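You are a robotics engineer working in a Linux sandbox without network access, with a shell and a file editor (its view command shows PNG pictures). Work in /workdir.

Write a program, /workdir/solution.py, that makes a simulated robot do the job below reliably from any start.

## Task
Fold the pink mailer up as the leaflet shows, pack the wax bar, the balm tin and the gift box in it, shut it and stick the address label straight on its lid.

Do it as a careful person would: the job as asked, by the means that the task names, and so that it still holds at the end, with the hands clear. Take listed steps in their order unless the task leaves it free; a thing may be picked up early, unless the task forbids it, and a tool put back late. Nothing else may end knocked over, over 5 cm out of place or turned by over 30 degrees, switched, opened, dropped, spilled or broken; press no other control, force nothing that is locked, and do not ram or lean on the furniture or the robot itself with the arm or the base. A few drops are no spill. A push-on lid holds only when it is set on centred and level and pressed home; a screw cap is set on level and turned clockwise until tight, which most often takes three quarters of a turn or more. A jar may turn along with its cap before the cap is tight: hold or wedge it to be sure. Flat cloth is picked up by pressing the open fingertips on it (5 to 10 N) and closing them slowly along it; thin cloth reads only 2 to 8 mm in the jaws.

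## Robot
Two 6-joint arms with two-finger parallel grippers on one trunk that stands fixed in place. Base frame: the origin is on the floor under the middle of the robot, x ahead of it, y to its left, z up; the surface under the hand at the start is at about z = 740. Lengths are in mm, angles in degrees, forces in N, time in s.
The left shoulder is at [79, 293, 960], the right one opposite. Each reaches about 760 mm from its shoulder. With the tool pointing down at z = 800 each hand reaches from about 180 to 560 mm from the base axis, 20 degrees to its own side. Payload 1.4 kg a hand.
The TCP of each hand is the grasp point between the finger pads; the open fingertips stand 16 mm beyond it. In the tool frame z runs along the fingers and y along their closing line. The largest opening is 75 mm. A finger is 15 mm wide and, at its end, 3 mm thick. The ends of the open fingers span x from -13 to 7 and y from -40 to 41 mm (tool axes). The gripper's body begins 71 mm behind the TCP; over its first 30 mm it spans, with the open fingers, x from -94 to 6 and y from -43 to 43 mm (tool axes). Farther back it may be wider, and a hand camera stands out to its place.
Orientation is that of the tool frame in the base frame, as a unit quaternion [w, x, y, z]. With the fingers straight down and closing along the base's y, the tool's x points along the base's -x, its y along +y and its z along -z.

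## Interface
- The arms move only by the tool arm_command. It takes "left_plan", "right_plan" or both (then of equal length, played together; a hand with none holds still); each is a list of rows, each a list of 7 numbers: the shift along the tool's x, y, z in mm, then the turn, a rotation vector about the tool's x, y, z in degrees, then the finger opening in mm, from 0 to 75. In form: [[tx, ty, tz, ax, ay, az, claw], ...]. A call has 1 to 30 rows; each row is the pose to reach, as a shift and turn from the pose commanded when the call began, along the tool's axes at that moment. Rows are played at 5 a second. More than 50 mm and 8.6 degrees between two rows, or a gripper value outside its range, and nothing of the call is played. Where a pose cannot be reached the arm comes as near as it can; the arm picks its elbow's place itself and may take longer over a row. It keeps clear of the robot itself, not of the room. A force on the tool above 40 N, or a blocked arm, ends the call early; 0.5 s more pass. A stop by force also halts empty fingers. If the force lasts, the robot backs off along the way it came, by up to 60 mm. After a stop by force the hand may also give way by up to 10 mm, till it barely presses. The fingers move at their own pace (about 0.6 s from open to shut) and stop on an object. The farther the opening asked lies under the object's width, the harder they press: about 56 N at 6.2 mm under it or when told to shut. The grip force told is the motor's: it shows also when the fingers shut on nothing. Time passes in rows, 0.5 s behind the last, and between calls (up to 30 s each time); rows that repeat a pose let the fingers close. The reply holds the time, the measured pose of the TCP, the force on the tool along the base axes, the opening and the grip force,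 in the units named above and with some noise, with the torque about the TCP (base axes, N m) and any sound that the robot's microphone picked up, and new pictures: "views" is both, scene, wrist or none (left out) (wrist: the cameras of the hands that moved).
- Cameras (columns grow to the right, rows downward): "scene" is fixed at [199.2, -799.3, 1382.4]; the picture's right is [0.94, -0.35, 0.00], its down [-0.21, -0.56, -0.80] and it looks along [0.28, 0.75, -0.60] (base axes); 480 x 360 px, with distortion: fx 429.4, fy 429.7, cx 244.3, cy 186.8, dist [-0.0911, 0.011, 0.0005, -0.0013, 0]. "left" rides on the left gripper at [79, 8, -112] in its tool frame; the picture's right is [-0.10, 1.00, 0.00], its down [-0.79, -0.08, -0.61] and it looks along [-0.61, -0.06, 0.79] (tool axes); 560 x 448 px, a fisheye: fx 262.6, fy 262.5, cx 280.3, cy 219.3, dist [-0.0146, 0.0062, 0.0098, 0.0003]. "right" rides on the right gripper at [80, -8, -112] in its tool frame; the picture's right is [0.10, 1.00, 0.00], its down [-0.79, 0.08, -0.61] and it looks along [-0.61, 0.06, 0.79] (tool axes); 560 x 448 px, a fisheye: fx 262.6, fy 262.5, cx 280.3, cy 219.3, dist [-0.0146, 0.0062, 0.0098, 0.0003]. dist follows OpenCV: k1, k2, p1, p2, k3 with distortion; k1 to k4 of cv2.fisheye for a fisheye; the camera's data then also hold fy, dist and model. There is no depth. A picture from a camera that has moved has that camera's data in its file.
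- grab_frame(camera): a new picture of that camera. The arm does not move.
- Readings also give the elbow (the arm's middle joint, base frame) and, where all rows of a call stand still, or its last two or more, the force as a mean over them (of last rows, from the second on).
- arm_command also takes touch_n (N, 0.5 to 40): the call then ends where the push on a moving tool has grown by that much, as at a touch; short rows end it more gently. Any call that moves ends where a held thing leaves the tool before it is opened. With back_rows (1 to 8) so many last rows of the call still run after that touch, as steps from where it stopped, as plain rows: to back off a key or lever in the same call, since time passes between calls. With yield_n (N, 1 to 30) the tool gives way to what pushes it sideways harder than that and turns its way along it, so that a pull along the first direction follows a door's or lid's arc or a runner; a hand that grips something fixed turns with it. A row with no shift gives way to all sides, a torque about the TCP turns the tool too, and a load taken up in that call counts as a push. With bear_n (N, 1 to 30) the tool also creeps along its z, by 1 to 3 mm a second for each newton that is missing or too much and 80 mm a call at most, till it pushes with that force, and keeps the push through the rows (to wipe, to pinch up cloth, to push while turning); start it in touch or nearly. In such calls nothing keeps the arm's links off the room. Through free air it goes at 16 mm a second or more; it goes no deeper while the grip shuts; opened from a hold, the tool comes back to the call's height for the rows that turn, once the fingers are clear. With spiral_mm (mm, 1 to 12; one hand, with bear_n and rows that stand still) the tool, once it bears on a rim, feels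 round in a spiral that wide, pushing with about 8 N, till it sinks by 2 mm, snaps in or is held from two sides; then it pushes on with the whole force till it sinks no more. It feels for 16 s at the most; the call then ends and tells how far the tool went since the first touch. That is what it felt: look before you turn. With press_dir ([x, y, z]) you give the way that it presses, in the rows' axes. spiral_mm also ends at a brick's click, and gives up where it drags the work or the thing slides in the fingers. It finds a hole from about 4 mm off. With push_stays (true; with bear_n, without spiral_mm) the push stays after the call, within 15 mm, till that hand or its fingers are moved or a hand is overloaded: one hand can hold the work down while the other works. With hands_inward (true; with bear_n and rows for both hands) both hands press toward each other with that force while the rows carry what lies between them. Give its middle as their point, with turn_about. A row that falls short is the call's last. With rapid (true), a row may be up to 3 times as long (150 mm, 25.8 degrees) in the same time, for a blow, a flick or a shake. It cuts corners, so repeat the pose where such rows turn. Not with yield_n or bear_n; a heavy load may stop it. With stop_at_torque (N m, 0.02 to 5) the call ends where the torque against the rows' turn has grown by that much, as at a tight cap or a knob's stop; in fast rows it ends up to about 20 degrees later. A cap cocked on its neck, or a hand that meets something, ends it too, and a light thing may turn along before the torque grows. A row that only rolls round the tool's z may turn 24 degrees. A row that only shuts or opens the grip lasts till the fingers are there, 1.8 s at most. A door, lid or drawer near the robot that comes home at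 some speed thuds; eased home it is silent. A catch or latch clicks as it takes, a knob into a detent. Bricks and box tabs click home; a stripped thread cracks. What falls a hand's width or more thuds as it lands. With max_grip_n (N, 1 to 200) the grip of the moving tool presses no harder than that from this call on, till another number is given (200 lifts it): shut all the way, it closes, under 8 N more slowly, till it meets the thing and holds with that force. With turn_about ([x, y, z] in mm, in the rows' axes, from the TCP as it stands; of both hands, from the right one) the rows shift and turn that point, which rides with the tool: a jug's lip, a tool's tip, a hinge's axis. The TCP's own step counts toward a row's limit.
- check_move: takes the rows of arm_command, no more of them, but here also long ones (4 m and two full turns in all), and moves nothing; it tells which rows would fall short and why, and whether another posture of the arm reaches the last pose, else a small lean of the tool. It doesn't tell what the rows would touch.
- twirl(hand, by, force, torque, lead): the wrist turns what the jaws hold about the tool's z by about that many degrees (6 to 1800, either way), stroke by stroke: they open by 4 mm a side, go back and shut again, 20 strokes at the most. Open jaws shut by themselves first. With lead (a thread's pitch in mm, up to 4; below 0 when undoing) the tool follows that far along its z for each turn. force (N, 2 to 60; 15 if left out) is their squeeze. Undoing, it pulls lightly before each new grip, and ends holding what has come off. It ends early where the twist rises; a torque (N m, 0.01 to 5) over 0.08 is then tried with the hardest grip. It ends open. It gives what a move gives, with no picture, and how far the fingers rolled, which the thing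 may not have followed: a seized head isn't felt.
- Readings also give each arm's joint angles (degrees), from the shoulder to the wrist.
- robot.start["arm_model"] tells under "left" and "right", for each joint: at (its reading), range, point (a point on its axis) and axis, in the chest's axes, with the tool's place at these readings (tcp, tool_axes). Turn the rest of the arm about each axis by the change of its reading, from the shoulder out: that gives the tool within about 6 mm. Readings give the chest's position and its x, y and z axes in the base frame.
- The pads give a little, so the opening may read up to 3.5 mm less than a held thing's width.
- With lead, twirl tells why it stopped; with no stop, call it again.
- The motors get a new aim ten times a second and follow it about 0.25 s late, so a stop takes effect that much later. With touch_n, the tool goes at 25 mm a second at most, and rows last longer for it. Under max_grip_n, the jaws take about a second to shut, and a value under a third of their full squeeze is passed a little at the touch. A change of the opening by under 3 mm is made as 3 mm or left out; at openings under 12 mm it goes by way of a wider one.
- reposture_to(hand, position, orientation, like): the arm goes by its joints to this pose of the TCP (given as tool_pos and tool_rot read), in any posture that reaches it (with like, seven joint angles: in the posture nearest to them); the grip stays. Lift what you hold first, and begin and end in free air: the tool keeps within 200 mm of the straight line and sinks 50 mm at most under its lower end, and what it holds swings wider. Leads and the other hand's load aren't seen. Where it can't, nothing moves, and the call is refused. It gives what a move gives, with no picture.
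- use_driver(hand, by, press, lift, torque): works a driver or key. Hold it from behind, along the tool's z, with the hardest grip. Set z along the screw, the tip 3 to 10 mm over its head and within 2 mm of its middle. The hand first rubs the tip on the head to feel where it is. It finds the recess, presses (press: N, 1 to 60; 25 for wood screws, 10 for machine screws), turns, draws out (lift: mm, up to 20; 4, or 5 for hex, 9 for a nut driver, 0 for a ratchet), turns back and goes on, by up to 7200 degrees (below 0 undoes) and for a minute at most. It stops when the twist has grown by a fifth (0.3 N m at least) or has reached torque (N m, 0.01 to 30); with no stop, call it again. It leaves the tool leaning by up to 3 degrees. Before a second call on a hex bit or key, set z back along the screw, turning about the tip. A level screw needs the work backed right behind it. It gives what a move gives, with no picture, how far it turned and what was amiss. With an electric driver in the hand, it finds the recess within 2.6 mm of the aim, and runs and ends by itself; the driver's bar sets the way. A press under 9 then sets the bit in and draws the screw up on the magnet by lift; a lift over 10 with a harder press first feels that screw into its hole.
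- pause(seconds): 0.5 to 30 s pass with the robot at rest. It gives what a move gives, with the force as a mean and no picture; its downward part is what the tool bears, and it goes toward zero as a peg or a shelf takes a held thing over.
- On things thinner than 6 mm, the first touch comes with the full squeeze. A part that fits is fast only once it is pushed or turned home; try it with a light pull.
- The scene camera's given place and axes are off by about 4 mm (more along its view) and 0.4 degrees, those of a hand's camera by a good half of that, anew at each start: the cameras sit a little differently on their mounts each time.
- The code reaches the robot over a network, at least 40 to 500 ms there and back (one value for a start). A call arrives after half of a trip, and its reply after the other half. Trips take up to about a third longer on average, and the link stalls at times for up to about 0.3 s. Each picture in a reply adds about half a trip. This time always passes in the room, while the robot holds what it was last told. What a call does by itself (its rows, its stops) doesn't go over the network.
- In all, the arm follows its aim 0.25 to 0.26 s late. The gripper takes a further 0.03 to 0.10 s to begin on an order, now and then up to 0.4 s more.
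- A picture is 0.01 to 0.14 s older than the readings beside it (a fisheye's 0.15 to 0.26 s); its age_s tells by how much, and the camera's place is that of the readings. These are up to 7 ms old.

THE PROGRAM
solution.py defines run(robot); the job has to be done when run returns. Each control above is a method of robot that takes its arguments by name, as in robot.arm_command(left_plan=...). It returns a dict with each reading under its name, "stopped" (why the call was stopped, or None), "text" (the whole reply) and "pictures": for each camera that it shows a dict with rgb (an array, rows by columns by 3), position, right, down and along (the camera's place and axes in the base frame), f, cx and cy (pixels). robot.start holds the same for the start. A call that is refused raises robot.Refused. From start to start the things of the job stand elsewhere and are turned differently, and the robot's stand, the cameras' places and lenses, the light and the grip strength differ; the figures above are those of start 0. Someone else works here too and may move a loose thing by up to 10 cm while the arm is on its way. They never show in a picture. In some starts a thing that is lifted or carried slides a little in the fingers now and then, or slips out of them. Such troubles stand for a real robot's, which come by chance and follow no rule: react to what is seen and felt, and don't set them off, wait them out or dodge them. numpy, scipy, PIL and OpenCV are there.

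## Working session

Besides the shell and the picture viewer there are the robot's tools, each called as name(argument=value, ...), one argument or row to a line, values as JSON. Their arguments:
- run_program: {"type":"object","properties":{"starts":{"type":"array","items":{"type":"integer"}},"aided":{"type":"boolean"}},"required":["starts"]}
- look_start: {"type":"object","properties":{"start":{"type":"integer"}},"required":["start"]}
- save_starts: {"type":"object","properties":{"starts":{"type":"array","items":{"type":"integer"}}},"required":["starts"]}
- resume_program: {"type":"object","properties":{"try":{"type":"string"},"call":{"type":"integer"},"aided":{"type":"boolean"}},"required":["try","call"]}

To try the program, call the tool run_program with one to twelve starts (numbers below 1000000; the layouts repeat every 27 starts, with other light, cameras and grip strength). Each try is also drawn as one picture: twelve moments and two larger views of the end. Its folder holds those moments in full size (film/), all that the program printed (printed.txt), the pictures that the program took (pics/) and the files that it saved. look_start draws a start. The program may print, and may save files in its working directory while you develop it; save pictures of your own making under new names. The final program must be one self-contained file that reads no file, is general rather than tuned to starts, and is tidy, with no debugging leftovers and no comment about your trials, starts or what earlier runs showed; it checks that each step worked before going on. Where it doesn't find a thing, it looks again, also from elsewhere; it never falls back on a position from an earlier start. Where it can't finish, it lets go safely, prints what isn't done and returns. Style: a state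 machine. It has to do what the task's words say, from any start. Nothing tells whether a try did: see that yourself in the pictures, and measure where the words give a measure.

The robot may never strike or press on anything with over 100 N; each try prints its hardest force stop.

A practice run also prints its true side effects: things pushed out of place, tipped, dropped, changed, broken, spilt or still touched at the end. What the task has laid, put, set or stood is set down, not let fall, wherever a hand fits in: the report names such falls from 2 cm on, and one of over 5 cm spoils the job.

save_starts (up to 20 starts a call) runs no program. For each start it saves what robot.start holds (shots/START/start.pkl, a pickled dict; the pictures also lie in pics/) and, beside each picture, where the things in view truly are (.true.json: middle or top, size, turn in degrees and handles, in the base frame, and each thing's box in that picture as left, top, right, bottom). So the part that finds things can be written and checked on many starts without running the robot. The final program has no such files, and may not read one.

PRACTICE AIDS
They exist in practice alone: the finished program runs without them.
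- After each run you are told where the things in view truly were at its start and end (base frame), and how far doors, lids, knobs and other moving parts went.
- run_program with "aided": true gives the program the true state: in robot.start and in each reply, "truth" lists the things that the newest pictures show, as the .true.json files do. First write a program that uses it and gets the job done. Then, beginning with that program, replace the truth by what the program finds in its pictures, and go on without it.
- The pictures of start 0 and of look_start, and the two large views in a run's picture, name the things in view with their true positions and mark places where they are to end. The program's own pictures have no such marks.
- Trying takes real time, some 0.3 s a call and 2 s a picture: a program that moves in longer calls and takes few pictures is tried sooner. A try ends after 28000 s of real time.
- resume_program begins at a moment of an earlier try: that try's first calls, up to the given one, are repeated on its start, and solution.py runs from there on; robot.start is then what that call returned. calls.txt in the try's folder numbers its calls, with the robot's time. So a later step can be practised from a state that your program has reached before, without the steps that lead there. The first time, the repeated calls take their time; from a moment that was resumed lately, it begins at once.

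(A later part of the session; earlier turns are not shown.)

```bash
cd /workdir && cat src/60_fold.py
```

```text
# ---------------------------------------------------------------- folding

TOE = np.array([-6.0, 0.0, 15.2])       # the fingertip's corner on its slanted side
HEEL = np.array([6.0, 0.0, 15.2])       # and that on its straight side
PALM = np.array([6.0, 0.0, -71.0])      # the edge of the hand's body between the fingers
CREASE_TORQUE = 1.2                     # N mm for each mm of a crease that is being folded
PIN_FORCE = 23
FRONT_PEAK = 146                        # creased so far, the front wall stays upright
ROLLING = np.transpose([                # a side wall's roll; the finger's radius and lean, the opening, the effort
    (10, 48, 45, 0, 1), (25, 48, 45, 60, 1), (45, 48, 40, 72, 1), (70, 47, 33, 74, 1),
    (95, 46, 22, 66, 1), (120, 46, 10, 53, 1), (142, 47, 2, 42, 0.6)])


def springs_back_to(angle):
    return 0.56 * max(angle - 12.5, 0)


class Flap:
    """A flat flap, and how a finger raises it: one corner of its tip lifts the edge, the other slips in under it.

    A row holds the flap's angle, the finger's distance from the crease, the hand's twist, pitch and lean,
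    the share of the force that acts along the flap, and the opening.
    """

    def __init__(self, name, across, yaw, length, force, *rows):
        self.name, self.across, self.yaw, self.length, self.force = name, across, yaw, length, force
        self.finger = np.sign(np.cross(Z, PANELS[name][2]) @ turn(Z, yaw)[:3, 1])
        self.table = 0.0        # the height at which the finger has felt the table
        lift = atan2(7.5, length)
        self.landing = (0, length + 8, -8, 0, 6, 0, 60)
        self.lifting = [(0.7 * lift, length, -8, 25, 6, 1, 60), (lift, length, -8, 35, 35, 1, 60),
                        (lift, length, 8, 35, 35, 0.9, 60)]
        self.rows = rows


def front_wall(arm):
    return Flap("front", arm.side * 45, -arm.side * 90, WALL, 9.0,
                (20, 65, 8, 38, 38, 0.9, 60), (35, 62, 4, 40, 38, 0.6, 60), (50, 58, 0, 42, 35, 0.3, 60),
                (70, 52, 0, 45, 25, 0, 30), *[(angle, 50, 0, 45, 10, 0, 20) for angle in (90, 110, 127, FRONT_PEAK)])


def back_ear(arm):
    return Flap(arm.name + " back ear", 82, 0, EAR, 5.5,
                (22, 51.5, 8, 35, 38, 0.65, 60), (38, 49, 4, 35, 38, 0.45, 60), (55, 44, 0, 35, 32, 0.15, 60),
                (75, 38, 0, 25, 20, 0, 30), *[(angle, 36, 0, 20, 10, 0, 20) for angle in (95, 115, 135)])


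def side_wall(arm):
    return Flap(arm.name + " outer", 0, 0, SIDE_FLAP, 4.2,
                (11, 133, 8, 35, 42, 0.8, 60), (19, 127, 4, 30, 55, 0.4, 60), (28, 115, 0, 25, 65, 0, 50),
                (40, 100, 0, 25, 65, 0, 50), (55, 96, 0, 25, 58, 0, 50),
                *[(angle, 96, 0, 25, 50, 0, 60) for angle in (70, 85, 96)])


def finished_wall(arm):
    return {f"{arm.name} {part}": 90 for part in ("outer", "top", "inner", "front ear", "back ear")}


class Folder(Finder):

    def along(self, *direction):
        return self.box[:3, :3] @ direction

    def on_panel(self, name, angle, radius, across, **others):
        """A point on a panel's outer face at some fold, the way out from the crease, and the way it folds."""
        _, point, axis, _ = PANELS[name]
        at = panel_poses(self.box, {**self.angles, **others, name: angle})[name]
        out = np.cross(Z, axis)
        return apply(at, point + across * np.abs(axis) + radius * out - CARD / 2 * Z), at[:3, :3] @ out, at[:3, 2]

    def pushing(self, name, angle, radius, across, attitude, opening=None, edgewise=0.0, effort=1.0, **others):
        """The stop at which a hand holds a panel at an angle, against its crease."""
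        point, out, onward = self.on_panel(name, angle, radius, across, **others)
        _, _, axis, outline = PANELS[name]
        force = effort * CREASE_TORQUE * np.ptp(outline @ axis) * min(angle / 12.5, 1) / radius
        return Stop(pose(point, self.box[:3, :3]) @ attitude, opening, force * onward - edgewise * out,
                    {**others, name: angle})

    def pin(self, arm):
        """Hold the mailer down with the open fingertips."""
        def way(y, yaw, pitch):
            return [Stop(self.hand((51, arm.side * y, CARD + 7 * sin(pitch)), -arm.side * yaw, pitch), 60)]

        stop, = way(*self.roomiest(arm, way, (35, 20), (90, 65, 45), (45, 35, 25, 15, 8)))
        self.reach(arm, self.reachable(arm, shift(z=80) @ stop.tool), stop.opening)
        self.move(arm, stop)
        self.press(arm, -PIN_FORCE * Z)
        arm.holding = "floor"

    def unpin(self, *arms, rise=90.0):
        for arm in arms:
            arm.holding = None
        self.together({arm: [Stop(arm.tool), shift(z=8) @ arm.tool] for arm in arms}, stride=3)
        self.together({arm: [self.reachable(arm, shift(z=rise) @ arm.goal)] for arm in arms})

    def drag(self, target):
        """Slide the flat blank with the fingertips of both hands."""
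        def hold(arm, box, yaw, y, lean):
            return box @ hand_pose((0, arm.side * y, CARD + 2), -arm.side * yaw, 12, arm.side * lean)

        ways, holds = {}, {}
        for arm in self.arms:
            choice = self.roomiest(arm, lambda *choice: [Stop(hold(arm, box, *choice), 0) for box in (self.box, target)],
                                   (15, 45, 70), (140, 120, 105), (0, 15))
            first, last, holds[arm] = [hold(arm, box, *choice) for box in (self.box, target, pose())]
            self.reach(arm, shift(z=40) @ first, 0)
            way = apply(last, TIP) - apply(first, TIP)
            push = 3.7 * way / max(np.linalg.norm(way), 4) - 7 * Z
            ways[arm] = [first, *[Stop(first, push=-7 * Z)] * 2, Stop(first, push=push), Stop(last, push=push)]
        self.together(ways, stride=8, twist=2)
        self.steer({arm: way[-1:] * 4 for arm, way in ways.items()}, leeway=40)
        left, right = [apply(arm.tool, TIP) for arm in self.arms]
        self.box = on_table(*left[:2], atan2(*(left - right)[1::-1]) - 90) @ shift(y=-apply(holds[self.left], TIP)[1])
        self.note('dragged')
        self.unpin(*self.arms)

    def slide(self, arm, target):
        """Move the blank by its raised front wall."""
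        wall = self.angles["front"]

        def way(pitch):
            upright = hand_pose((-HALF_DEPTH, arm.side * 30, 45), -arm.side * 90, pitch)
            return [Stop(self.box @ turn(Y, wall - 90, PANELS["front"][1]) @ upright, 36, angles={"front": wall})]

        grasp, = way(*self.roomiest(arm, way, (30, 20, 40)))
        self.reach(arm, grasp.tool @ shift(z=-45), 36)
        self.move(arm, grasp)
        self.grip(arm, 0, max_grip_n=45)
        self.holds(arm, "front", 1, 5)
        self.carry(target)
        self.let_go(arm)

    def under(self, flap, angle, radius, twist, pitch, lean, share, opening, effort=1.0, down=0.0):
        """The stop of a hand for a row of a flap."""
        attitude = hand_pose((0, 0, flap.table), flap.yaw + flap.finger * twist, pitch, -flap.finger * lean,
                             TOE + flap.finger * opening / 2 * Y)
        stop = self.pushing(flap.name, angle, radius, flap.across, attitude, opening,
                            share * flap.force * (1 + 0.12 * self.attempt), effort)
        stop.push -= down * Z
        return stop

    def scoop(self, arm, flap):
        """Feel for the table beside a flat flap, push against its edge, and fold it up."""
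        def toe():
            """How far the fingertip's corner is beyond the flap's edge, and how high."""
            edge, out, _ = self.on_panel(flap.name, 0, flap.length, flap.across)
            return np.array([out, Z]) @ (apply(arm.tool, TOE + flap.finger * arm.width / 2 * Y) - edge)

        beside = self.under(flap, *flap.landing)
        self.reach(arm, self.reachable(arm, shift(z=40) @ beside.tool), beside.opening)
        self.move(arm, beside, stride=15)
        self.press(arm, -5 * Z)
        flap.table = np.clip(toe()[1], -3, 3)
        pinning = self.other(arm)
        self.press(pinning, max(flap.force - 5.5, 0) * self.on_panel(flap.name, 0, 0, 0)[1] - PIN_FORCE * Z)
        self.move(arm, *[self.under(flap, 0, flap.length - 1, -8, 0, 6, share, 60, down=down) for share, down in (
            (0.3, 5), (0.6, 5), (0.8, 4.5), (1, 4), (1, 3), (1, 2), (1, 2))], stride=3)
        self.note(('toe', round(float(flap.table), 1), *toe().round(1).tolist()))
        self.move(arm, *[self.under(flap, *row) for row in flap.lifting], stride=4, twist=2)
        self.note('under')
        if flap.length > EAR and toe()[0] < -25 and self.angles.get(flap.name, 0) < 3:
            raise Trouble(f"the {flap.name} has slipped off the finger")
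        self.together({arm: [self.under(flap, *row) for row in flap.rows],
                       pinning: [Stop(pinning.goal, push=pinning.push * (row[5], row[5], 1)) for row in flap.rows]},
                      stride=5 + flap.length / 50)
        self.note('over')

    def raise_front(self, arm):
        flap = front_wall(arm)
        self.scoop(arm, flap)
        self.insist([arm], self.on_panel("front", FRONT_PEAK, 0, 0)[2], 9)
        self.call("pause", seconds=4)
        self.move(arm, *[self.under(flap, angle, 50, 0, 45, 10, 0, 20, 0) for angle in (120, 95, 72)], stride=10)
        self.angles["front"] = springs_back_to(FRONT_PEAK)
        self.move(arm, shift(z=45) @ arm.goal)

    def sweep(self, arm, name, across, length=EAR, peak=135, seconds=5):
        """Fold in an ear or a wing that stands free in the air, with the inner face of a finger."""
        parent = inverse(self.box) @ panel_poses(self.box, self.angles)[PANELS[name][0]]
        tilt = atan2(parent[2, 0], parent[0, 0])

        def stop(pitch, wedge, angle, radius, opening, effort=1.0):
            corner = (6 * np.sign(pitch - tilt), arm.side * opening / 2, 15.2)
            attitude = pose(axes=parent[:3, :3]) @ hand_pose((0, 0, 0), 0, pitch - tilt, -arm.side * wedge, corner)
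            result = self.pushing(name, angle, radius, across, attitude, opening, 0, effort)
            result.angles = {name: max(angle, 0)}
            return result

        def way(pitch, wedge):
            return [stop(pitch, wedge, -10, length + 6, 24, 0), stop(pitch, wedge, -10, length - 6, 24, 0),
                    stop(pitch, wedge, 10, length - 9, 24), stop(pitch, wedge, 35, length - 13, 24),
                    *[stop(pitch, np.interp(angle, (35, 95), (wedge, 5)), angle, length - 15, 24)
                      for angle in steps(35, peak, 20)]]

        pitch, wedge = self.roomiest(arm, way, (20, 10, 30, 0, 40), (50, 40))
        stops = way(pitch, wedge)
        self.reach(arm, pose(self.along(0, arm.side * 15, 10)) @ stops[0].tool, 24)
        self.move(arm, *stops, stride=8)
        self.note('swept')
        self.insist([arm], self.on_panel(name, peak, 0, 0)[2], 5)
        self.call("pause", seconds=seconds)
        rest = springs_back_to(peak)
        self.move(arm, *[stop(pitch, 10, angle, length - 15, 40, 0) for angle in steps(peak, rest - 12, 20)], stride=12)
        self.angles[name] = rest
        self.move(arm, Stop(arm.goal @ shift(z=-50), angles={name: rest}))

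    def fold_flat_ear(self, arm):
        flap = back_ear(arm)
        self.scoop(arm, flap)
        self.insist([arm], self.on_panel(flap.name, 135, 0, 0)[2], 5)
        self.move(arm, *[self.under(flap, angle, 36, 0, 20, 10, 0, 30, 0) for angle in (115, 90, 62)], stride=10)
        self.angles[flap.name] = springs_back_to(135)
        self.move(arm, arm.goal @ shift(z=-45))

    def on_ear(self, arm, wall, angle, opening=None, down=0.0):
        """The stop of a hand that holds a wall's ear by the faces, at an angle of that wall."""
        _, point, axis, _ = PANELS[wall]
        return Stop(self.box @ turn(axis, angle - 90, point) @ arm.upright, opening, -down * Z,
                    {wall: angle, f"{arm.name} {wall} ear": 90})

    def take_ear(self, arm, wall):
        """Straddle an ear, however it splays, bring it square and grip it."""
        def way(pitch):
            arm.upright = hand_pose((x, arm.side * EAR_AT, z), 0, pitch)
            grasp = self.on_ear(arm, wall, self.angles.get(wall, 0), 24)
            upright = [self.on_ear(arm, wall, 89, 0)] * (wall == "front")
            return [*[Stop(pose(part * splay) @ grasp.tool @ shift(z=-back), 40, angles=grasp.angles)
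                      for part, back in ((0.8, 40), (0.6, 0))], grasp, *upright]

        x, z, pitches = (28, 33, range(50, 121, 5)) if wall == "back" else (-25, 36, range(15, 41, 5))
        splay = self.along(0, arm.side * EAR * cos(self.angles[f"{arm.name} {wall} ear"]), 0)
        above, astride, grasp, *_ = way(*self.roomiest(arm, way, pitches))
        self.reach(arm, above.tool, above.opening)
        self.move(arm, astride, grasp)
        self.grip(arm, 0, max_grip_n=45)
        self.note('gripped')
        self.holds(arm, "ear", 1, 5)

    def heave(self, arm, wall, angle, down):
        """Turn a wall by the ear that a hand holds, as far as the hand has room."""
        first = self.on_ear(arm, wall, self.angles.get(wall, 0))
        arm.upright = arm.upright @ inverse(first.tool) @ arm.goal
        stops = [self.on_ear(arm, wall, part, None, down) for part in steps(first.angles[wall], angle, 3)]
        stops[1:] = itertools.takewhile(lambda stop: self.leeway(arm, [stop]) > 4, stops[1:])
        self.move(arm, *stops, twist=4)
        self.angles.update(stops[-1].angles)
        self.note(('heaved', round(self.angles[wall])))
        return self.angles[wall]

    def carry(self, target):
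        """Move the mailer by what the hands hold of it."""
        change, lift, self.box = target @ inverse(self.box), shift(z=5), target
        self.together({arm: [lift @ arm.tool, lift @ change @ arm.tool, Stop(change @ arm.tool, push=-2 * Z)]
                       if arm.holding else [arm.goal, self.lookout(arm), self.lookout(arm)]
                       for arm in self.arms}, stride=10, twist=2)
        self.note('carried')

    def hold_ears(self, arm):
        """Stand the fingertips on the floor, and shut them on the ends of both ears of a side."""
        ears = {f"{arm.name} {part}": angle for part, angle in (("front ear", 90), ("back ear", 90), ("outer", 30))}
        outside, astride, low = [self.hand((15, arm.side * y, z), 0, 33) for y, z in ((94, 25), (EAR_AT, 20), (EAR_AT, 6))]
        self.reach(arm, outside @ shift(z=-65), 36)
        self.move(arm, Stop(outside, angles=ears), Stop(astride, 12), stride=12)
        self.move(arm, Stop(astride, 7), low, Stop(low, push=-7 * Z), stride=4)
        self.grip(arm, 0, max_grip_n=45)
        self.note('shut')
        self.holds(arm, "ears", 1, 6)
        self.press(arm, -12 * Z)
        self.note('firm')

    def holds(self, arm, part, least, most):
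        """Check by the opening that the fingers have shut on as much card as they should."""
        arm.holding = part if least <= arm.width <= most or DRY else None
        if not arm.holding:
            raise Trouble(f"the {arm.name} hand has shut on {arm.width:.0f} mm")

    def let_go(self, arm, opening=36, rise=45):
        if arm.holding == "floor":
            return self.unpin(arm)
        arm.holding = None
        self.move(arm, Stop(arm.tool))
        arm.contact = TIP
        self.grip(arm, opening)
        self.move(arm, self.reachable(arm, arm.goal @ shift(z=-rise)))

    def raise_side(self, arm):
        flap = side_wall(arm)
        self.scoop(arm, flap)
        self.move(arm, *[self.under(flap, angle, radius, 0, 25, 60, 0, 60, 0)
                         for angle, radius in ((80, 100), (60, 100), (38, 105), (35, 160))])
        self.angles[flap.name] = springs_back_to(93)

    def roll_side(self, arm):
        """Roll a side wall down over the ears with one finger while the other backs it."""
        side = arm.name

        def stop(outer, roll, pitch=48, most=45):
            top = np.interp(roll, (0, 25, 100, 160), (0, 13, 65, 80))
            radius, lean, opening, effort = [np.interp(roll, ROLLING[0], values) for values in ROLLING[1:]]
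            attitude = hand_pose((0, 0, 0), 0, np.interp(outer, (45, 90), (pitch, 48)),
                                 -arm.side * min(lean + 0.6 * (90 - outer), np.interp(outer, (45, 90), (most, 45))),
                                 (5, -arm.side * opening / 2, 15.2))
            return self.pushing(side + " inner", roll - top, radius, 28, attitude, opening, 0, effort * (roll > rolled),
                                **{side + " outer": outer, side + " top": top})

        def way(*attitude):
            first = stop(raised - 10, 0.8 * rolled, *attitude)
            beside = pose(self.along(0, arm.side * (45 - attitude[1]) / 2.5, 0)) @ first.tool
            return [Stop(beside @ shift(z=-45), first.opening), Stop(beside, angles=first.angles), first,
                    *[stop(outer, rolled + 10, *attitude) for outer in steps(raised, 90, 20)]]

        raised, rolled = self.angles[side + " outer"], min(self.rolled(arm), 110)
        above, *stops = way(*self.roomiest(arm, way, (48, 32, 16), (45, 32, 20)))
        self.reach(arm, above.tool, above.opening)
        self.move(arm, *stops, stride=12)
        self.note('upright')
        self.move(arm, *[stop(90, roll) for roll in ROLLING[0] if roll > rolled + 12], stride=6)
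        self.note('rolled')

    def rolled(self, arm):
        return max(sum(self.angles.get(f"{arm.name} {part}", 0) for part in ("top", "inner")), 0)

    def lock(self, *names):
        self.locked.update(names)
        self.angles.update(dict.fromkeys(names, 90))

    def astride(self, arm, opening):
        """The stop of a hand that has a rolled wall between its fingers and its palm on top."""
        return Stop(self.hand((34, arm.side * (95 - opening / 2), 20), 0, 50), opening, -3 * Z, finished_wall(arm))

    def square_wall(self, arm):
        arm.contact = PALM
        self.move(arm, self.astride(arm, 38), stride=4)
        with suppress(Stopped):
            self.press(arm, -24 * Z)
            self.note('squared')
            self.press(arm, -3 * Z)
        self.move(arm, self.astride(arm, 12), stride=2)

    def pinch_wall(self, arm, load, squeeze):
        """Pinch the rolled wall flat and rock it down, so that its tabs find their slots."""
        self.press(arm, -load * Z)
        self.grip(arm, 0, max_grip_n=squeeze)
        if not 6 < arm.width < 30 and not DRY:
            raise Trouble(f"the {arm.name} wall is not between the fingers")
        for aside, down in ((0, 16), (2, 25), (-2, 23), (0, 26)):
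            self.press(arm, self.along(0, aside, -down))
        self.note('pinched')
        self.clicks += 2 * DRY

    def press_tabs(self, arm):
        """Pinch the wall in various ways till both tabs click; they drop home when the fingers part."""
        for load, squeeze in ((4, 45), (4, 10), (10, 25), (6, 14), (14, 30)) * 2:
            try:
                if self.clicks < 2:
                    self.pinch_wall(arm, load, squeeze)
                self.grip(arm, max(arm.width + 3, 16))
                self.press(arm, -18 * Z)
            except Stopped:         # a jolt; the wall would unroll if it were let go now
                self.move(arm, self.astride(arm, 16), stride=3)
                continue
            self.note(load)
            if self.clicks >= 2:
                return

    def keep_wall(self, arm):
        """Take a wall that has clicked home by its faces."""
        grasp = self.hand((30, arm.side * 89.8, 36), 0, 40)
        if np.linalg.norm(difference(arm.goal, grasp)) > 60:
            self.reach(arm, grasp @ shift(z=-70), 36)
        self.move(arm, Stop(arm.tool), grasp, stride=6)
        arm.contact = TIP
        self.grip(arm, 0, max_grip_n=45)
        self.press(arm, -8 * Z)
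        self.holds(arm, "wall", 6, 12)
```

```bash
cd /workdir && cat src/40_motion.py src/45_plan.py src/50_job.py
```

```text
# ---------------------------------------------------------------- moving

class Trouble(Exception):
    """A step did not go as it should."""


class NoRoom(Trouble):
    """There is no clear way for a hand."""


class Slipped(Trouble):
    """What the hand carried has left it."""


class Stopped(Trouble):
    """The robot has ended a move early."""


class Stop:
    """A place on a hand's way: its pose, its opening and the force that its fingertips exert."""

    def __init__(self, tool, opening=None, push=(0, 0, 0), angles=None):
        self.tool, self.opening, self.push, self.angles = tool, opening, push, angles or {}


def between(first, last, part):
    """The pose part of the way along the fingertips' straight line."""
    return first @ pose(TIP) @ nudge(difference(first @ pose(TIP), last @ pose(TIP)) * part) @ pose(-TIP)


def eased(run):
    """The rows after the first of a run (rows by arms by values), slowed down toward its end."""
    sizes = np.abs(np.diff(run[..., :6], axis=0) / [1, 1, 1, 2, 2, 2]).max((1, 2)) + 1e-3
    left, rows = np.r_[np.cumsum(sizes[::-1])[::-1], 0], np.arange(len(run))
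    marks = [float(rows[-1])]
    while marks[-1] > 1e-6:
        way = np.interp(marks[-1], rows, left)
        marks.append(max(marks[-1] - 1, np.interp(-(way + 0.15 + np.sqrt(1.2 * way)), -left, rows)))
    return np.apply_along_axis(lambda values: np.interp(marks[-2::-1], rows, values), 0, run)


class Hands:
    """Moves both arms to true poses and takes pictures."""

    def __init__(self, robot):
        self.robot = robot
        self.left, self.right = self.arms = [Arm(name, robot.start) for name in ("left", "right")]
        self.reply = robot.start
        self.clicks = 0
        self.touched = set()    # the folds that the fingers have worked on since the last look

    def call(self, control, **arguments):
        self.reply = getattr(self.robot, control)(**arguments)
        for arm in self.arms:
            arm.read(self.reply)
        self.clicks += sum(line.count("click") for line in self.reply["text"].splitlines() if line.startswith("heard"))
        return self.reply

    def look(self, arm):
        view = View(self.robot.grab_frame(camera=arm.name)["pictures"][arm.name])
        view.arm, view.q, view.slack, view.opening = arm, arm.q, arm.slack, arm.width
        view.told_mount = inverse(arm.reading) @ view.pose
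        view.pose = view.reckoned = arm.tool @ arm.true_mount
        return view

    def set_aim(self, arm):
        """Give the motors their aim outright, or the nearest that they accept; after this it is known exactly."""
        aim = arm.aim
        for part in (0, 0.15, 0.3, 0.6, 1):
            arm.aim = between(aim, arm.reading, part)
            x, y, z, w = Rotation.from_matrix(arm.aim[:3, :3]).as_quat().tolist()
            with suppress(self.robot.Refused):
                return self.call("reposture_to", hand=arm.name, position=arm.aim[:3, 3].tolist(),
                                 orientation=[w, x, y, z], like=np.insert(arm.angles(arm.aim), 2, 0).tolist())
        raise Trouble(f"the {arm.name} arm takes no aim")

    def renew_aims(self, arms):
        for _ in range(4):
            if not any(self.set_aim(arm)["stopped"] for arm in arms):
                return
            arms = self.arms        # a stop takes the aim from both arms
        for arm in self.arms:
            arm.rest_at(arm.tool)
        raise Trouble("the arms are stopped again and again")

    def reposture(self, arm, tool):
        arm.rest_at(tool)
        self.renew_aims([arm])

    def drive(self, plans, openings=None, pushes=None, **options):
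        """Play runs of motor angles, openings and forces, five a second."""
        openings = {arm: np.atleast_1d(run) for arm, run in (openings or {}).items()}
        pushes = {arm: np.atleast_2d(run) for arm, run in (pushes or {}).items()}
        count = max(len(run) for runs in (plans, openings, pushes) for run in runs.values())

        def padded(run):
            return np.asarray(run, float)[np.minimum(np.arange(count), len(run) - 1)]

        tracks = {}
        for arm in {**plans, **openings, **pushes}:
            q = np.clip(padded(plans.get(arm, [arm.wanted])), arm.limits[:, 0] + 3, arm.limits[:, 1] - 3)
            tracks[arm] = ([arm.aim, *arm.aims(q, padded(pushes.get(arm, [arm.push])))],
                           padded(openings.get(arm, [arm.opening])))
        rows = []
        for i in range(count):
            sixes = {arm: difference(aims[i], aims[i + 1]) for arm, (aims, _) in tracks.items()}
            size = max(max(np.linalg.norm(s[:3]) / 48, np.linalg.norm(s[3:]) / 8, 1e-6) for s in sixes.values())
            rows += [{arm: (aims[i] @ nudge(sixes[arm] * part), widths[i]) for arm, (aims, widths) in tracks.items()}
                     for part in steps(0, 1, 1 / size)]
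        while rows:
            turns = [max(np.linalg.norm(difference(arm.aim, row[arm][0])[3:]) for arm in row) for row in rows[:30]]
            count = np.sum(np.maximum.accumulate(turns) < 160)
            part, rows = rows[:count], rows[count:]
            arguments = {arm.name + "_plan": [[*difference(arm.aim, row[arm][0]).tolist(), float(row[arm][1])]
                                              for row in part] for arm in tracks}
            for arm in tracks:
                arm.aim, arm.opening = part[-1][arm]
            reply = self.call("arm_command", **arguments, **options)
            short = [float(way) for way in re.findall(r"short by ([\d.]+) mm", reply["text"])]
            why = reply["stopped"] or ("out of reach" if sum(short) > 25 else "")
            slipped = "left the tool" in why
            if slipped and not any(arm.held for arm in tracks):      # a fold gave way between the fingers
                done = int(re.search(r"\d+", why + " 30").group())
                for arm in tracks:
                    arm.aim = part[:done][-1][arm][0]
                self.renew_aims(self.arms)
                rows = part[min(done, len(part) - 1):] + rows
            elif why:
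                for arm in tracks:
                    arm.rest_at(arm.tool)
                self.renew_aims(self.arms)
                raise (Slipped if slipped else Stopped)(f"the arm was stopped: {why}")
            elif short:
                self.renew_aims(tracks)

    def play(self, runs, **options):
        """Play rows of motor angles, opening and force for each arm, with a gentle end."""
        rows = eased(np.stack([[np.r_[arm.wanted, arm.opening, arm.push], *run] for arm, run in runs.items()], 1))
        self.drive(*[{arm: rows[:, i, part] for i, arm in enumerate(runs)} for part in (slice(6), 6, slice(7, 10))],
                   **options)

    def together(self, ways, stride=20.0, twist=5.0, **options):
        """Take hands along straight lines through their stops, in step with each other."""
        runs = {arm: [] for arm in ways}
        last = {arm: (arm.goal, np.r_[arm.opening, arm.push]) for arm in ways}
        for stops in zip(*ways.values()):
            stops = [stop if isinstance(stop, Stop) else Stop(stop) for stop in stops]
            sixes = [difference(last[arm][0] @ pose(TIP), stop.tool @ pose(TIP)) for arm, stop in zip(ways, stops)]
            size = max(max(np.linalg.norm(six[:3]) / stride, np.linalg.norm(six[3:]) / twist, 1) for six in sixes)
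            for arm, stop in zip(ways, stops):
                self.touched.update(stop.angles)
                tool, rest = last[arm]
                last[arm] = stop.tool, np.r_[rest[0] if stop.opening is None else stop.opening, stop.push]
                parts = steps(0, 1, 1 / size)
                angles = arm.motor_angles(np.array([between(tool, stop.tool, part) for part in parts]))
                runs[arm] += list(np.c_[angles, rest + np.outer(parts, last[arm][1] - rest)])
        self.play(runs, **options)

    def move(self, arm, *stops, **options):
        self.together({arm: stops}, **options)

    def swing(self, targets, openings=None):
        """Take hands to poses through free air, by the joints."""
        changes = {arm: arm.motor_angles(tool) - arm.wanted for arm, tool in targets.items()}
        size = np.abs(np.array([*changes.values()]) / [4, 4, 5, 6, 6, 7]).max() + 1e-6
        self.play({arm: [np.r_[arm.wanted + change * part, (openings or {}).get(arm, arm.opening), 0, 0, 0]
                         for part in steps(0, 1, 1 / size)] for arm, change in changes.items()})
        for arm, change in changes.items():
            if np.abs(arm.strain).max() < 6:
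                arm.learn_friction(np.abs(change) > 4)
                continue
            self.renew_aims([arm])
            if np.abs(arm.strain).max() > 6:
                raise Trouble(f"the {arm.name} arm is held up")

    def press(self, arm, force):
        """Build up a force on what the fingertips touch."""
        self.drive({}, pushes={arm: np.linspace(arm.push, force, 4)[1:]})

    def insist(self, arms, direction, most, tolerance=2.0):
        """Push harder along a direction until the fingertips have got there; gives what is still missing."""
        for attempt in range(6):
            missing = {arm: (apply(arm.goal, TIP) - apply(arm.tool, TIP)) @ direction for arm in arms}
            more = {arm: min(way / (direction @ arm.compliance() @ direction), most - arm.push @ direction, 3)
                    for arm, way in missing.items() if way > tolerance}
            if max(more.values(), default=0) < 0.2 or attempt == 5:
                return max(missing.values())
            self.drive({}, pushes={arm: arm.push + np.outer(steps(0, force, 1), direction) for arm, force in more.items()})

    def steer(self, ways, leeway=24.0, **options):
        """Take hands from stop to stop, and make up by force for what their fingertips fall short."""
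        extra = {arm: np.zeros(3) for arm in ways}
        for stops in zip(*ways.values()):
            self.together({arm: [Stop(stop.tool, stop.opening, stop.push + extra[arm], stop.angles)]
                           for arm, stop in zip(ways, stops)}, stride=3, **options)
            self.note(('steer', *[arm.push.round(1).tolist() for arm in ways]))
            for arm in ways:
                missing = apply(arm.goal, TIP) - apply(arm.tool, TIP)
                if np.linalg.norm(missing) > leeway:
                    raise Trouble(f"the {arm.name} hand is held up")
                extra[arm] += 0.7 * np.linalg.solve(arm.compliance() + np.eye(3), missing)
                extra[arm] *= min(1, 4 / (np.linalg.norm(extra[arm]) + 1e-9))

    def grip(self, arm, opening, **options):
        self.drive({}, {arm: [opening] * 2}, **options)


class Careful(Hands):
    """Chooses among ways by how clear they keep of the room, the mailer and the other arm."""

    AMPLE = 12.0

    def __init__(self, robot):
        super().__init__(robot)
        self.box = None         # the mailer's frame
        self.angles = {}        # its folds
        self.things = {}        # placed solids of what else is on the table

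    def other(self, arm):
        return self.left if arm is self.right else self.right

    def leeway(self, arm, stops, beat=-np.inf):
        """The least room (mm) at any of the stops; the search ends once it is down to `beat`."""
        other, least = self.other(arm), self.AMPLE
        for margin in arm.margin([stop.tool for stop in stops]):
            least = min(least, 3 * (margin - 3))
        partner = arm_solids(other, other.goal, other.opening)
        opening, angles = arm.opening, dict(self.angles)
        for stop in stops:
            if least <= beat:
                break
            opening = opening if stop.opening is None else stop.opening
            angles.update(stop.angles)
            solids, boards = arm_solids(arm, stop.tool, opening), mailer_solids(self.box, angles)
            fingers = {name: solids.pop(name) for name in list(solids) if name.startswith(("tip", "finger"))}
            standing = {name: board for name, board in boards.items()
                        if name not in stop.angles and apply(board[1], board[0].middle)[2] > TABLE_Z + 5}
            least = gap({**solids, **fingers}, {**partner, **PLATFORM}, least + 8)[0] - 8
            least = gap(solids, {**boards, **TABLE, **self.things}, least)[0]
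            least = gap(fingers, {**standing, **self.things}, least - 6)[0] + 6
        return least

    def roomiest(self, arm, way, *choices, least=-5.0):
        """The choices, preferred ones first, for which way(*choice) leaves the most room."""
        best, most = None, -np.inf
        for choice in itertools.product(*choices):
            room = self.leeway(arm, way(*choice), most + 1)
            if room > most + 1:
                best, most = choice, room
        if most < least:
            raise NoRoom(f"there is no room for the {arm.name} hand")
        return best

    def reach(self, arm, tool, opening=None):
        """Bring a free hand to a pose, by a detour where the direct way is tight."""
        opening = arm.opening if opening is None else opening

        def corners(rise, back, out):
            aside = shift(-back, arm.side * out, rise)
            return [self.reachable(arm, aside @ end) for end in (arm.goal, tool) if rise or back or out] + [tool]

        def way(*detour):
            qs = [arm.wanted, *arm.motor_angles(np.array(corners(*detour)))]
            return [Stop(arm.true_pose(a + (b - a) * part), opening) for a, b in zip(qs, qs[1:])
                    for part in steps(0, 1, 1 / (np.abs((b - a) / [4, 5, 6, 8, 10, 15]).max() + 1e-6))]

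        least = min(self.leeway(arm, [Stop(arm.goal, opening)]), 0) - 5
        for corner in corners(*self.roomiest(arm, way, (0, 60, 130), (0, 60), (0, 80), least=least)):
            self.swing({arm: corner}, {arm: opening})

    def reachable(self, arm, tool, about=TIP, margin=8.0):
        """The pose, with the fingers swung away from the shoulder as far as the reach asks."""
        point = apply(tool, about)
        axis = unit(np.cross(point - arm.base, Z))
        options = np.array([turn(axis, angle, point) @ tool for angle in range(0, 60, 2)])
        return options[np.argmax(np.minimum(arm.margin(options), margin) - 0.3 * np.arange(len(options)))]



# ---------------------------------------------------------------- finding things

CALIBRATION_POSES = [       # place over the blank, yaw, pitch and lean, for the left hand
    (-40, 130, 130, -30, 0, 0), (-80, 20, 110, 15, 20, -20), (-30, -20, 70, -45, 5, 10),
    (60, 30, 120, -110, 25, 20), (130, 90, 80, -130, 0, 25), (40, 60, 60, -60, 35, -5),
    (-100, 60, 70, -20, -10, -10), (10, 150, 70, -85, 15, 0)]


class Finder(Careful):

    def __init__(self, robot):
        super().__init__(robot)
        self.locked = set()     # the folds that can no longer move
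        self.wares = {}         # the wares' poses
        self.packed = set()
        self.label = None       # the label's pose on the feeder
        self.table_edge = None  # the table reaches at least this near
        self.attempt = 0        # how often the present step has failed

    def hand(self, *where, **how):
        """A hand's pose, given in the mailer's frame."""
        return self.box @ hand_pose(*where, **how)

    def lookout(self, arm):
        """A hand's pose for overlooking the mailer; it is higher while the tuck flap stands out at the top."""
        high = self.angles.get("tuck", 0) > 30 and self.angles["lid"] < 60
        return self.reachable(arm, self.hand((-25, arm.side * 150, 175 + 50 * high), -arm.side * 65, 45))

    def find_mailer(self):
        for x, y, yaw in ((310, 170, -35), (420, 260, -10), (330, 300, 25)):
            for arm in sorted(self.arms, key=lambda arm: arm.side * arm.reading[1, 3]):
                self.reposture(arm, self.reachable(arm, hand_pose((x, arm.side * y, 950), arm.side * yaw, 5)))
            scene = View(self.robot.grab_frame(camera="scene")["pictures"]["scene"])
            self.box, share = find_blank([scene, *map(self.look, self.arms)])
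            log('blank', self.box[:3, 3], heading(self.box), share)
            if share > 0.5:
                return
        raise Trouble("the flat mailer is not to be seen")

    def calibrate(self):
        """Learn where the hands truly are, from how their cameras see the blank."""
        views = {arm: [] for arm in self.arms}
        for arm, other in (self.arms, self.arms[::-1]):
            inward = max(arm.side * self.box[1, 3] - 50, 0)
            for i, (x, y, z, yaw, pitch, lean) in enumerate(CALIBRATION_POSES):
                tool = hand_pose(self.box[:3, 3] + (x, arm.side * (y - inward), z), arm.side * yaw, pitch, arm.side * lean)
                aside = hand_pose((330, other.side * 400, 930), other.side * 10, 10)
                self.swing({arm: self.reachable(arm, tool), other: aside}, {arm: 0 if i % 3 == 2 else 75})
                views[arm].append(self.look(arm))
            self.move(arm, shift(z=70) @ arm.goal)
        self.swing({arm: self.lookout(arm) for arm in self.arms})
        mounts, fits = {}, []
        for arm, seen in views.items():
            seen.append(self.look(arm))
            fits += [(view, *fit) for view in seen if (fit := camera_over_blank(view, self.box))]
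            arm.mount = arm.mount @ nudge(np.mean([difference(arm.mount, view.told_mount) for view in seen], 0))
            mounts[arm] = mount_from_fingers(arm, seen)
        self.box, misfit = calibrate_arms(self.arms, fits, mounts, self.box)
        places = [Tracker([self.sight(arm)], self.box, {}, PANELS).fit(()).box for arm in self.arms]
        log('calibrated', len(fits), misfit, self.box[:3, 3], heading(self.box), difference(*places))
        if len(fits) < 14 or misfit > 1.8 + 0.4 * self.attempt or np.abs(difference(*places)).max() > 8:
            for arm in self.arms:
                arm.errors = Arm.ERROR_MEAN
            raise Trouble("the pictures of the blank do not agree")

    def sight(self, viewer):
        """A new picture from a hand's camera, with all that may hide something in it."""
        solids = [at for arm in self.arms for name, at in arm_solids(arm, arm.tool, arm.width).items()
                  if name not in arm.held and (arm is not viewer or name not in ("camera", "wrist", "wrist motor"))]
        return Sight(self.look(viewer), solids)

    def track(self, unsure=()):
        """See where the mailer stands and how it is folded; the unsure folds may be at any angle."""
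        sights = [self.sight(arm) for arm in self.arms if np.linalg.norm((arm.tool - self.box)[:2, 3]) < 260]
        if not sights:
            raise Trouble("the mailer is out of sight")
        for sight in sights:
            sight.disregard([(CONTENTS, self.box)] * bool(self.packed)
                            + [(solid, arm.tool @ at) for arm in self.arms for solid, at in arm.held.values()])
        fit = Tracker(sights, self.box, self.angles, self.locked).fit(unsure)
        self.tracked(fit)
        if fit.share() < 0.75 - 0.08 * self.attempt:
            raise Trouble("the mailer does not look as it should")
        self.box, self.angles, self.touched = fit.box, fit.angles, set()

    def inspect(self, *arms, unsure=()):
        """Take free hands to where they overlook the mailer, and see how it stands."""
        for _ in range(2):
            before = self.box
            for arm in arms:
                if np.abs(difference(arm.goal, self.lookout(arm))).max() > 15:
                    self.reach(arm, self.lookout(arm), 75)
            self.track(unsure)
            if np.abs(difference(before, self.box)).max() < 25:
                return

    def survey(self, arm, *places):
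        """Sights of the table round the places, one after the other."""
        for x, y in places:
            tool = hand_pose((np.clip(x - 40, 280, 480), np.clip(y, -480, 480), TABLE_Z + 190), 0, 10)
            with suppress(NoRoom):
                self.reach(arm, self.reachable(arm, tool), 75)
                yield self.sight(arm)

    def beside_mailer(self, side):
        return [self.box[:2, 3] + (x, side * y) for x, y in ((70, 340), (-50, 300), (160, 380), (40, 470), (-60, 170), (120, 190))]

    def locate(self, sights, ware):
        """Note where a ware lies, if the sights show it."""
        at, match = find_ware(sights, ware)
        if match < 0.56:
            return False
        at, share = fit_outline(sights, ware.colour, ware.coloured, at @ shift(z=-ware.size[2]),
                                (20, 20, 0.5, 0, 0, 0 if ware.round else 15))
        self.located(ware, at, match, share)
        if share < 0.55:
            return False
        self.wares[ware], self.things[ware.name] = at, (ware.solid, at)
        return True

    def find_wares(self, wares, *likely):
        for sight in self.survey(self.left, *likely, *self.beside_mailer(1)):
            wares = [ware for ware in wares if not self.locate([sight], ware)]
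            if not wares:
                return
        raise Trouble(f"the {wares[0].name} is not to be seen")

    def locate_label(self, sight, near):
        """Note where the label lies on the feeder, if the sight shows it near a pose."""
        at, share = fit_outline([sight], paper, LABEL_CORNERS, near, (20, 20, 0.5, 0, 0, 15))
        self.located(None, at, 0, share)
        if share > 0.4:
            self.label = on_table(*at[:2, 3], heading(at), FEEDER_Z)
            self.things.update(feeder=(FEEDER, self.label), label=(LABEL, self.label))
        return share > 0.4

    def find_label(self):
        likely = [] if self.label is None else [self.label[:2, 3] + (40, 0)]
        for sight in self.survey(self.right, *likely, *self.beside_mailer(-1)):
            near, match = find_feeder([sight])
            if match > 1.15 and self.locate_label(sight, near):
                return
        raise Trouble("the label is not to be seen on its feeder")
```

```bash
cd /workdir && cat src/37_track.py | sed -n 1,186p | grep -n "resting\|def \|ear" ; cat dev/t88.py; cat dev/devlib.py; cat exp/full.py; cat dev/dd.sh dev/S.sh dev/L.sh
```

```text
5:def _panel_map():
16:def stacked(frame, angles):
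20:def resting_angles(name):
26:def nearness(view, solids):
27:    """For each pixel, how far off the nearest of the solids is."""
42:    def __init__(self, view, obstacles):
43:        self.view, self.free = view, nearness(view, obstacles)
57:    def disregard(self, solids):
58:        self.free = np.minimum(self.free, nearness(self.view, solids))
61:    def depths(self, poses, rays):
69:    def covered(self, poses):
72:    def rim(self, poses):
79:    def edges(self, poses, reach):
103:    def score(self, poses):
104:        """How well the picture bears the panels out, as an area in pixels."""
112:    def __init__(self, sights, box, angles, locked):
116:    def overlap(self, box):
119:    def share(self):
124:    def slide(self, *sizes):
135:    def swing(self, name, options):
136:        def merit(angle):
146:    def refine(self, reach):
153:        def misses(x):
170:    def fit(self, unsure):
174:                self.swing(name, resting_angles(name))
181:                self.swing(name, np.r_[angle, resting_angles(name)])
import glob,sys,re
for r in sys.argv[2:]:
  for d in sorted(glob.glob(f'runs/{r}_*')):
    st=''; out=[]
    for l in open(d+'/log.txt'):
        if l.startswith('== mark'): st=l.split()[2]
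        if sys.argv[1] not in st: continue
        h='r' if 'right' in st or 'front' in st else 'l'
        m=re.search(r'\|.* %s (\S+) (\S+) F(\S+)'%h,l); a=re.findall(r'(?:front|[LR]BE|[LR]O)=(\S+)',l)
        if "'toe'" in l and m: out.append('T'+re.search(r"'toe', ([^)]*)",l)[1].replace(' ','')+' F'+m[3])
        elif (' under' in l or ' over' in l) and m: out.append(l.split()[1][0]+' '+(a[0] if a else '-')+' '+m[2]+('F'+m[3])*(' under' in l))
    if out: print(d[5:].replace('_start','/'),*out)
# ---- development only
import pickle, base64, zlib, time, traceback, json
np.set_printoptions(precision=1,suppress=True,linewidth=220)
_LOG=open('log.txt','w')
def log(*a,print=print):
    print(*[round(float(x),2) if isinstance(x,(float,np.floating)) else x for x in a],file=_LOG,flush=True)
NAMES={'front wall':'front','back wall':'back','lid':'lid','tuck flap':'tuck'}
for _s in('left','right'):
    for _a,_b in(('front ear',)*2,('back ear',)*2,('lid wing','wing'),('outer wall','outer'),('wall top','top'),('inner wall','inner')): NAMES[f'{_s} {_a}']=f'{_s} {_b}'
class Rec:
    def __init__(s,robot,n=0):
        s.r=robot; s.start=robot.start; s.Refused=robot.Refused; s.n=n; s.truth={}; s.ang={}; s.job=None; s.fresh=[]; s.take(robot.start); s.pics=[]
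    def take(s,r):
        s.fresh=[]
        for t in r.get('truth',[]):
            s.truth[t['name']]=t; k=NAMES.get(t['name'][12:])
            if k: s.ang[k]=t['now']; s.fresh.append(k)
        for w in('front','back'):
            for k in [k for k in s.fresh if k.endswith(w+' ear')][:1]:
                if w not in s.fresh:
                    a=np.array(s.truth['pink mailer '+k]['axis'])*(1 if k[0]=='l' else -1); s.ang[w]=float(atan2(abs(a[2]),np.sign(a[0])*np.hypot(a[0],a[1]))); s.fresh.append(w); s.truth.pop(f'pink mailer {w} wall',0)
    def __getattr__(s,n):
        def f(**kw):
            try: r=getattr(s.r,n)(**kw)
            finally: s.n+=1
            s.take(r)
            for l in r['text'].split('\n'):
                if l and not l.startswith(('clock','left_','right_','chest','taken','stops so')) and 'joints allow' not in l: log('  !',s.n,l)
            for c,p in r['pictures'].items():
                j=s.job
                s.pics.append(dict(n=s.n,cam=c,pic=p,truth=dict(s.truth),ang=dict(s.ang),fresh=s.fresh,state=j and dumps(state_of(j))))
            return r
        return f
def state_of(j):
    d={k:v for k,v in j.__dict__.items() if k not in('robot','left','right','arms','reply','interrupted')}
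    d['_arms']=[dict(a.__dict__) for a in j.arms]; return d
def mark(j,name):
    import os
    while os.path.exists(f'state_{name}.pkl'): name+='+'
    open(f'state_{name}.pkl','wb').write(dumps((j.robot.n,state_of(j),j.robot.truth,j.robot.ang))); log('== mark',name,j.robot.n,'t',j.reply.get('clock'))
def short(k): return ''.join(w[0].upper() for w in k.split()) if ' ' in k else k
def show(j,tag='',pic=None):
    r=j.robot
    for c in (pic or '').split(): r.grab_frame(camera=c)
    m=r.truth.get('pink mailer',{}); B=inverse(j.box)
    log(f'[{r.n}]',tag,m.get('centre'),m.get('yaw',-90)+90,m.get('tilt'),' '.join(f'{short(k)}={r.ang[k]:.0f}' for k in PANELS if k in r.fresh and abs(r.ang[k])>.5),
        '|',*[x for a in j.arms if moved(a) for x in (a.name[0],apply(B@a.tool,TIP),apply(B@a.tool,TIP)-apply(B@a.goal,TIP),'F',B[:3,:3]@a.force,f'w{a.width}')])
def run(robot):
    t0=time.time()
    if RESUME:
        n,st,truth,ang=loads(zlib.decompress(base64.b64decode(RESUME))); rec=Rec(robot,n); rec.truth={**truth,**rec.truth}; rec.ang={**ang,**rec.ang}
        j=Job.__new__(Job); j.arms=[Arm.__new__(Arm),Arm.__new__(Arm)]; j.left,j.right=j.arms
        for a,d in zip(j.arms,st.pop('_arms')): a.__dict__.update(d)
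        j.__dict__.update(st); j.robot=rec; j.reply=robot.start
    else:
        rec=Rec(robot); j=Job(rec)
    rec.job=j
    try: experiment(j)
    except Exception: log("".join([l for l in traceback.format_exc().splitlines(True) if "~~" not in l and "^^" not in l][-5:])); print("CRASH")
    mark(j,'end'); log('real',time.time()-t0,'cpu',time.process_time(),'pics',len(rec.pics))
    pickle.dump(rec.pics,open('pics.pkl','wb'))
_LAST={}; DRY=0
def moved(a):
    p=np.r_[apply(a.tool,TIP),a.aim[:3,3],a.width]; m=np.abs(p-_LAST.get(a.name,0)).max()>1.5
    if m: _LAST[a.name]=p
    return m
class Aided:
    """truth in place of the tracker"""
    verbose=1; clicks=0
    def roomiest(j,arm,way,*ch,**kw):
        try: b=super().roomiest(arm,way,*ch,**kw)
        except Trouble:
            for c in list(itertools.product(*ch))[:2]: log('   ',c,why(j,arm,way(*c)))
            raise
        w=why(j,arm,way(*b)); nm=way.__qualname__.split('.')[1]
        if (w and w[0][0]<6) or (nm!='reach' and b!=tuple(c[0] for c in ch)): log('   ',nm,b,w)
        return b
    def observe(j,*arms,tag=''):
        r=j.robot; seen={}
        for a in arms:
            j.look(a); seen.update({k:t for n,t in r.truth.items() for k in [NAMES.get(n[12:])] if k in r.fresh})
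        if not arms: seen={k:t for n,t in r.truth.items() for k in [NAMES.get(n[12:])] if k in r.fresh}
        j.angles.update({k:t['now'] for k,t in seen.items()})
        j.angles.update({k:r.ang[k] for k in('front','back')})
        for k,t in seen.items():
            par=PANELS[k][0]
            if par not in seen and par[-5:]=='outer' and len(seen)>2:
                B=true_box({n:u for n,u in seen.items() if not(n.startswith(par[:-5]) and n[-3:] in('top','ner'))},j.angles); q=apply(inverse(B),t['pivot'])
                j.angles[par]=r.ang[par]=atan2(q[2]-1.5,abs(q[1])-93.3); log('  (derived',par,j.angles[par])
        if not hasattr(j,'gauge'): j.gauge=j.box0@inverse(true_box({NAMES[n[12:]]:t for n,t in j.true0.items() if n[12:] in NAMES},{}))
        if len(seen)>2: j.box=j.gauge@true_box(seen,j.angles)
        log(f'[{r.n}] seen',tag,j.box[:2,3],heading(j.box),' '.join(f'{short(k)}={j.angles[k]:.0f}' for k in PANELS if (k in seen or k in('front','back')) and abs(j.angles[k])>.5))
    def true_at(j,name):
        t=j.robot.truth[name]; return j.gauge@on_table(*t['centre'][:2],t['yaw'],t['foot_top_z'][0])
    def show_wares(j):
        for w in WARES: a=inverse(j.box)@j.true_at(w.name); log('    ',w.name,a[:3,3],heading(a),j.robot.truth[w.name]['tilt'])
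    def note(j,tag=''):
        tag=I(tag) if isinstance(tag,tuple) and not isinstance(tag[0],str) else tag
        r=j.robot; B=inverse(j.box); last=_LAST.setdefault('ang',{}); ch=[k for k in PANELS if k in r.fresh and abs(r.ang[k]-last.get(k,0))>(.35 if k in('front','back') else 2)]; last.update({k:r.ang[k] for k in ch})
        m=r.truth.get('pink mailer',{}); m=(m.get('centre'),m.get('yaw',-90)+90,m.get('tilt'))
        log(f'[{r.n}]',tag,*(m if m!=_LAST.get('m') else ()),' '.join(f'{short(k)}={r.ang[k]:.{int(k in ("front","back"))}f}' for k in ch),'|',
            *[x for a in j.arms if moved(a) for x in (a.name[0],I(apply(B@a.tool,TIP)),I(apply(B@a.tool,TIP)-apply(B@a.goal,TIP)),'F'+I(B[:3,:3]@a.force),f'w{a.width:.0f}')]); _LAST['m']=m
        for w in WARES:
            t=r.truth.get(w.name)
            if t and m[0] is not None:
                p=apply(inverse(on_table(*m[0][:2],m[1])),t['centre'])
                if np.abs(p[:2]).max()<80 and p[2]<30 and np.abs(p-_LAST.get(w.name,999)).max()>2.5: _LAST[w.name]=p; log('      ware',w.name[:4],I(p),t['tilt'])
def I(v): return '('+','.join(str(int(round(x))) for x in v)+')'
def true_box(seen,angles):
    P=panel_poses(pose(),angles); a=[];b=[]
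    for k,t in seen.items():
        _,p,ax,o=PANELS[k]; p=p.copy()
        if 'ear' in k: p[0]=89*np.sign(o[0,0])
        if 'wing' in k: p[0]=175
        a.append(apply(P[k],p)[:2]); b.append(t['pivot'][:2])
    a,b=np.array(a)@[1,1j],np.array(b)@[1,1j]; w=np.sum((b-b.mean())*np.conj(a-a.mean())); w/=abs(w); c=b.mean()-w*a.mean()
    return on_table(c.real,c.imag,np.angle(w,deg=True))
def why(j,arm,stops):
    an=dict(j.angles); op=arm.opening; o=j.other(arm); out=[]
    for i,s in enumerate(stops):
        an.update(s.angles); op=op if s.opening is None else s.opening; S=arm_solids(arm,s.tool,op); M=mailer_solids(j.box,an); F={k:S.pop(k) for k in list(S) if k[:3] in('tip','fin')}
        q=arm.motor_angles(s.tool); e=np.r_[np.minimum(q-arm.limits[:,0],arm.limits[:,1]-q),q[2]-arm.crook-14]
        g1=gap({**S,**F},{**{'o '+k:v for k,v in arm_solids(o,o.goal,o.opening).items()},**PLATFORM}); g2=gap(S,{**M,**TABLE,**j.things}); g3=gap(F,{**{k:v for k,v in M.items() if k not in s.angles and apply(v[1],v[0].middle)[2]>745},**j.things})
        out+=[(round(3*(e.min()-3)),'joint',int(e.argmin()),i),(round(g1[0]-8),*g1[1:],i),(round(g2[0]),*g2[1:],i),(round(g3[0]+6),*g3[1:],i)]
    seen={}
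    for x in sorted(out,key=lambda x:x[0]): seen.setdefault(x[1:3],x)
    return [x for x in seen.values() if x[0]<12][:3]
Arm.held={}
Arm.holding=False
def experiment(j):
    if getattr(j,'state',None):
        first=getattr(j,j.state); j.__class__=type('J',(Job,),dict(finding_the_mailer=lambda s:first))
    j.work()
#!/bin/bash
/workdir/dev/d.sh "$@" | grep -v "^astride" | sed -E 's/ +/ /g; s/\. /,/g; s/\.\]/]/; s/ place //' | tr -d '\n' | sed 's/=====/\n/g'
#!/bin/bash
# S.sh run: troubles and last marks per start
for d in /workdir/runs/$1_*; do echo "$(basename $d): $(grep -n '^!!\|Error' $d/log.txt | sed 's/!! Trouble while //' | cut -c1-110 | tr '\n' '|') $(grep '== mark' $d/log.txt | tail -2 | head -1 | cut -c8-)"; done
#!/bin/bash
# L.sh run from to [width]
sed -n "$2,$3p" /workdir/runs/$1*/log.txt | sed -E 's/\.0([], ])/\1/g; s/  +/ /g; s/, /,/g' | cut -c1-${4:-170}
```

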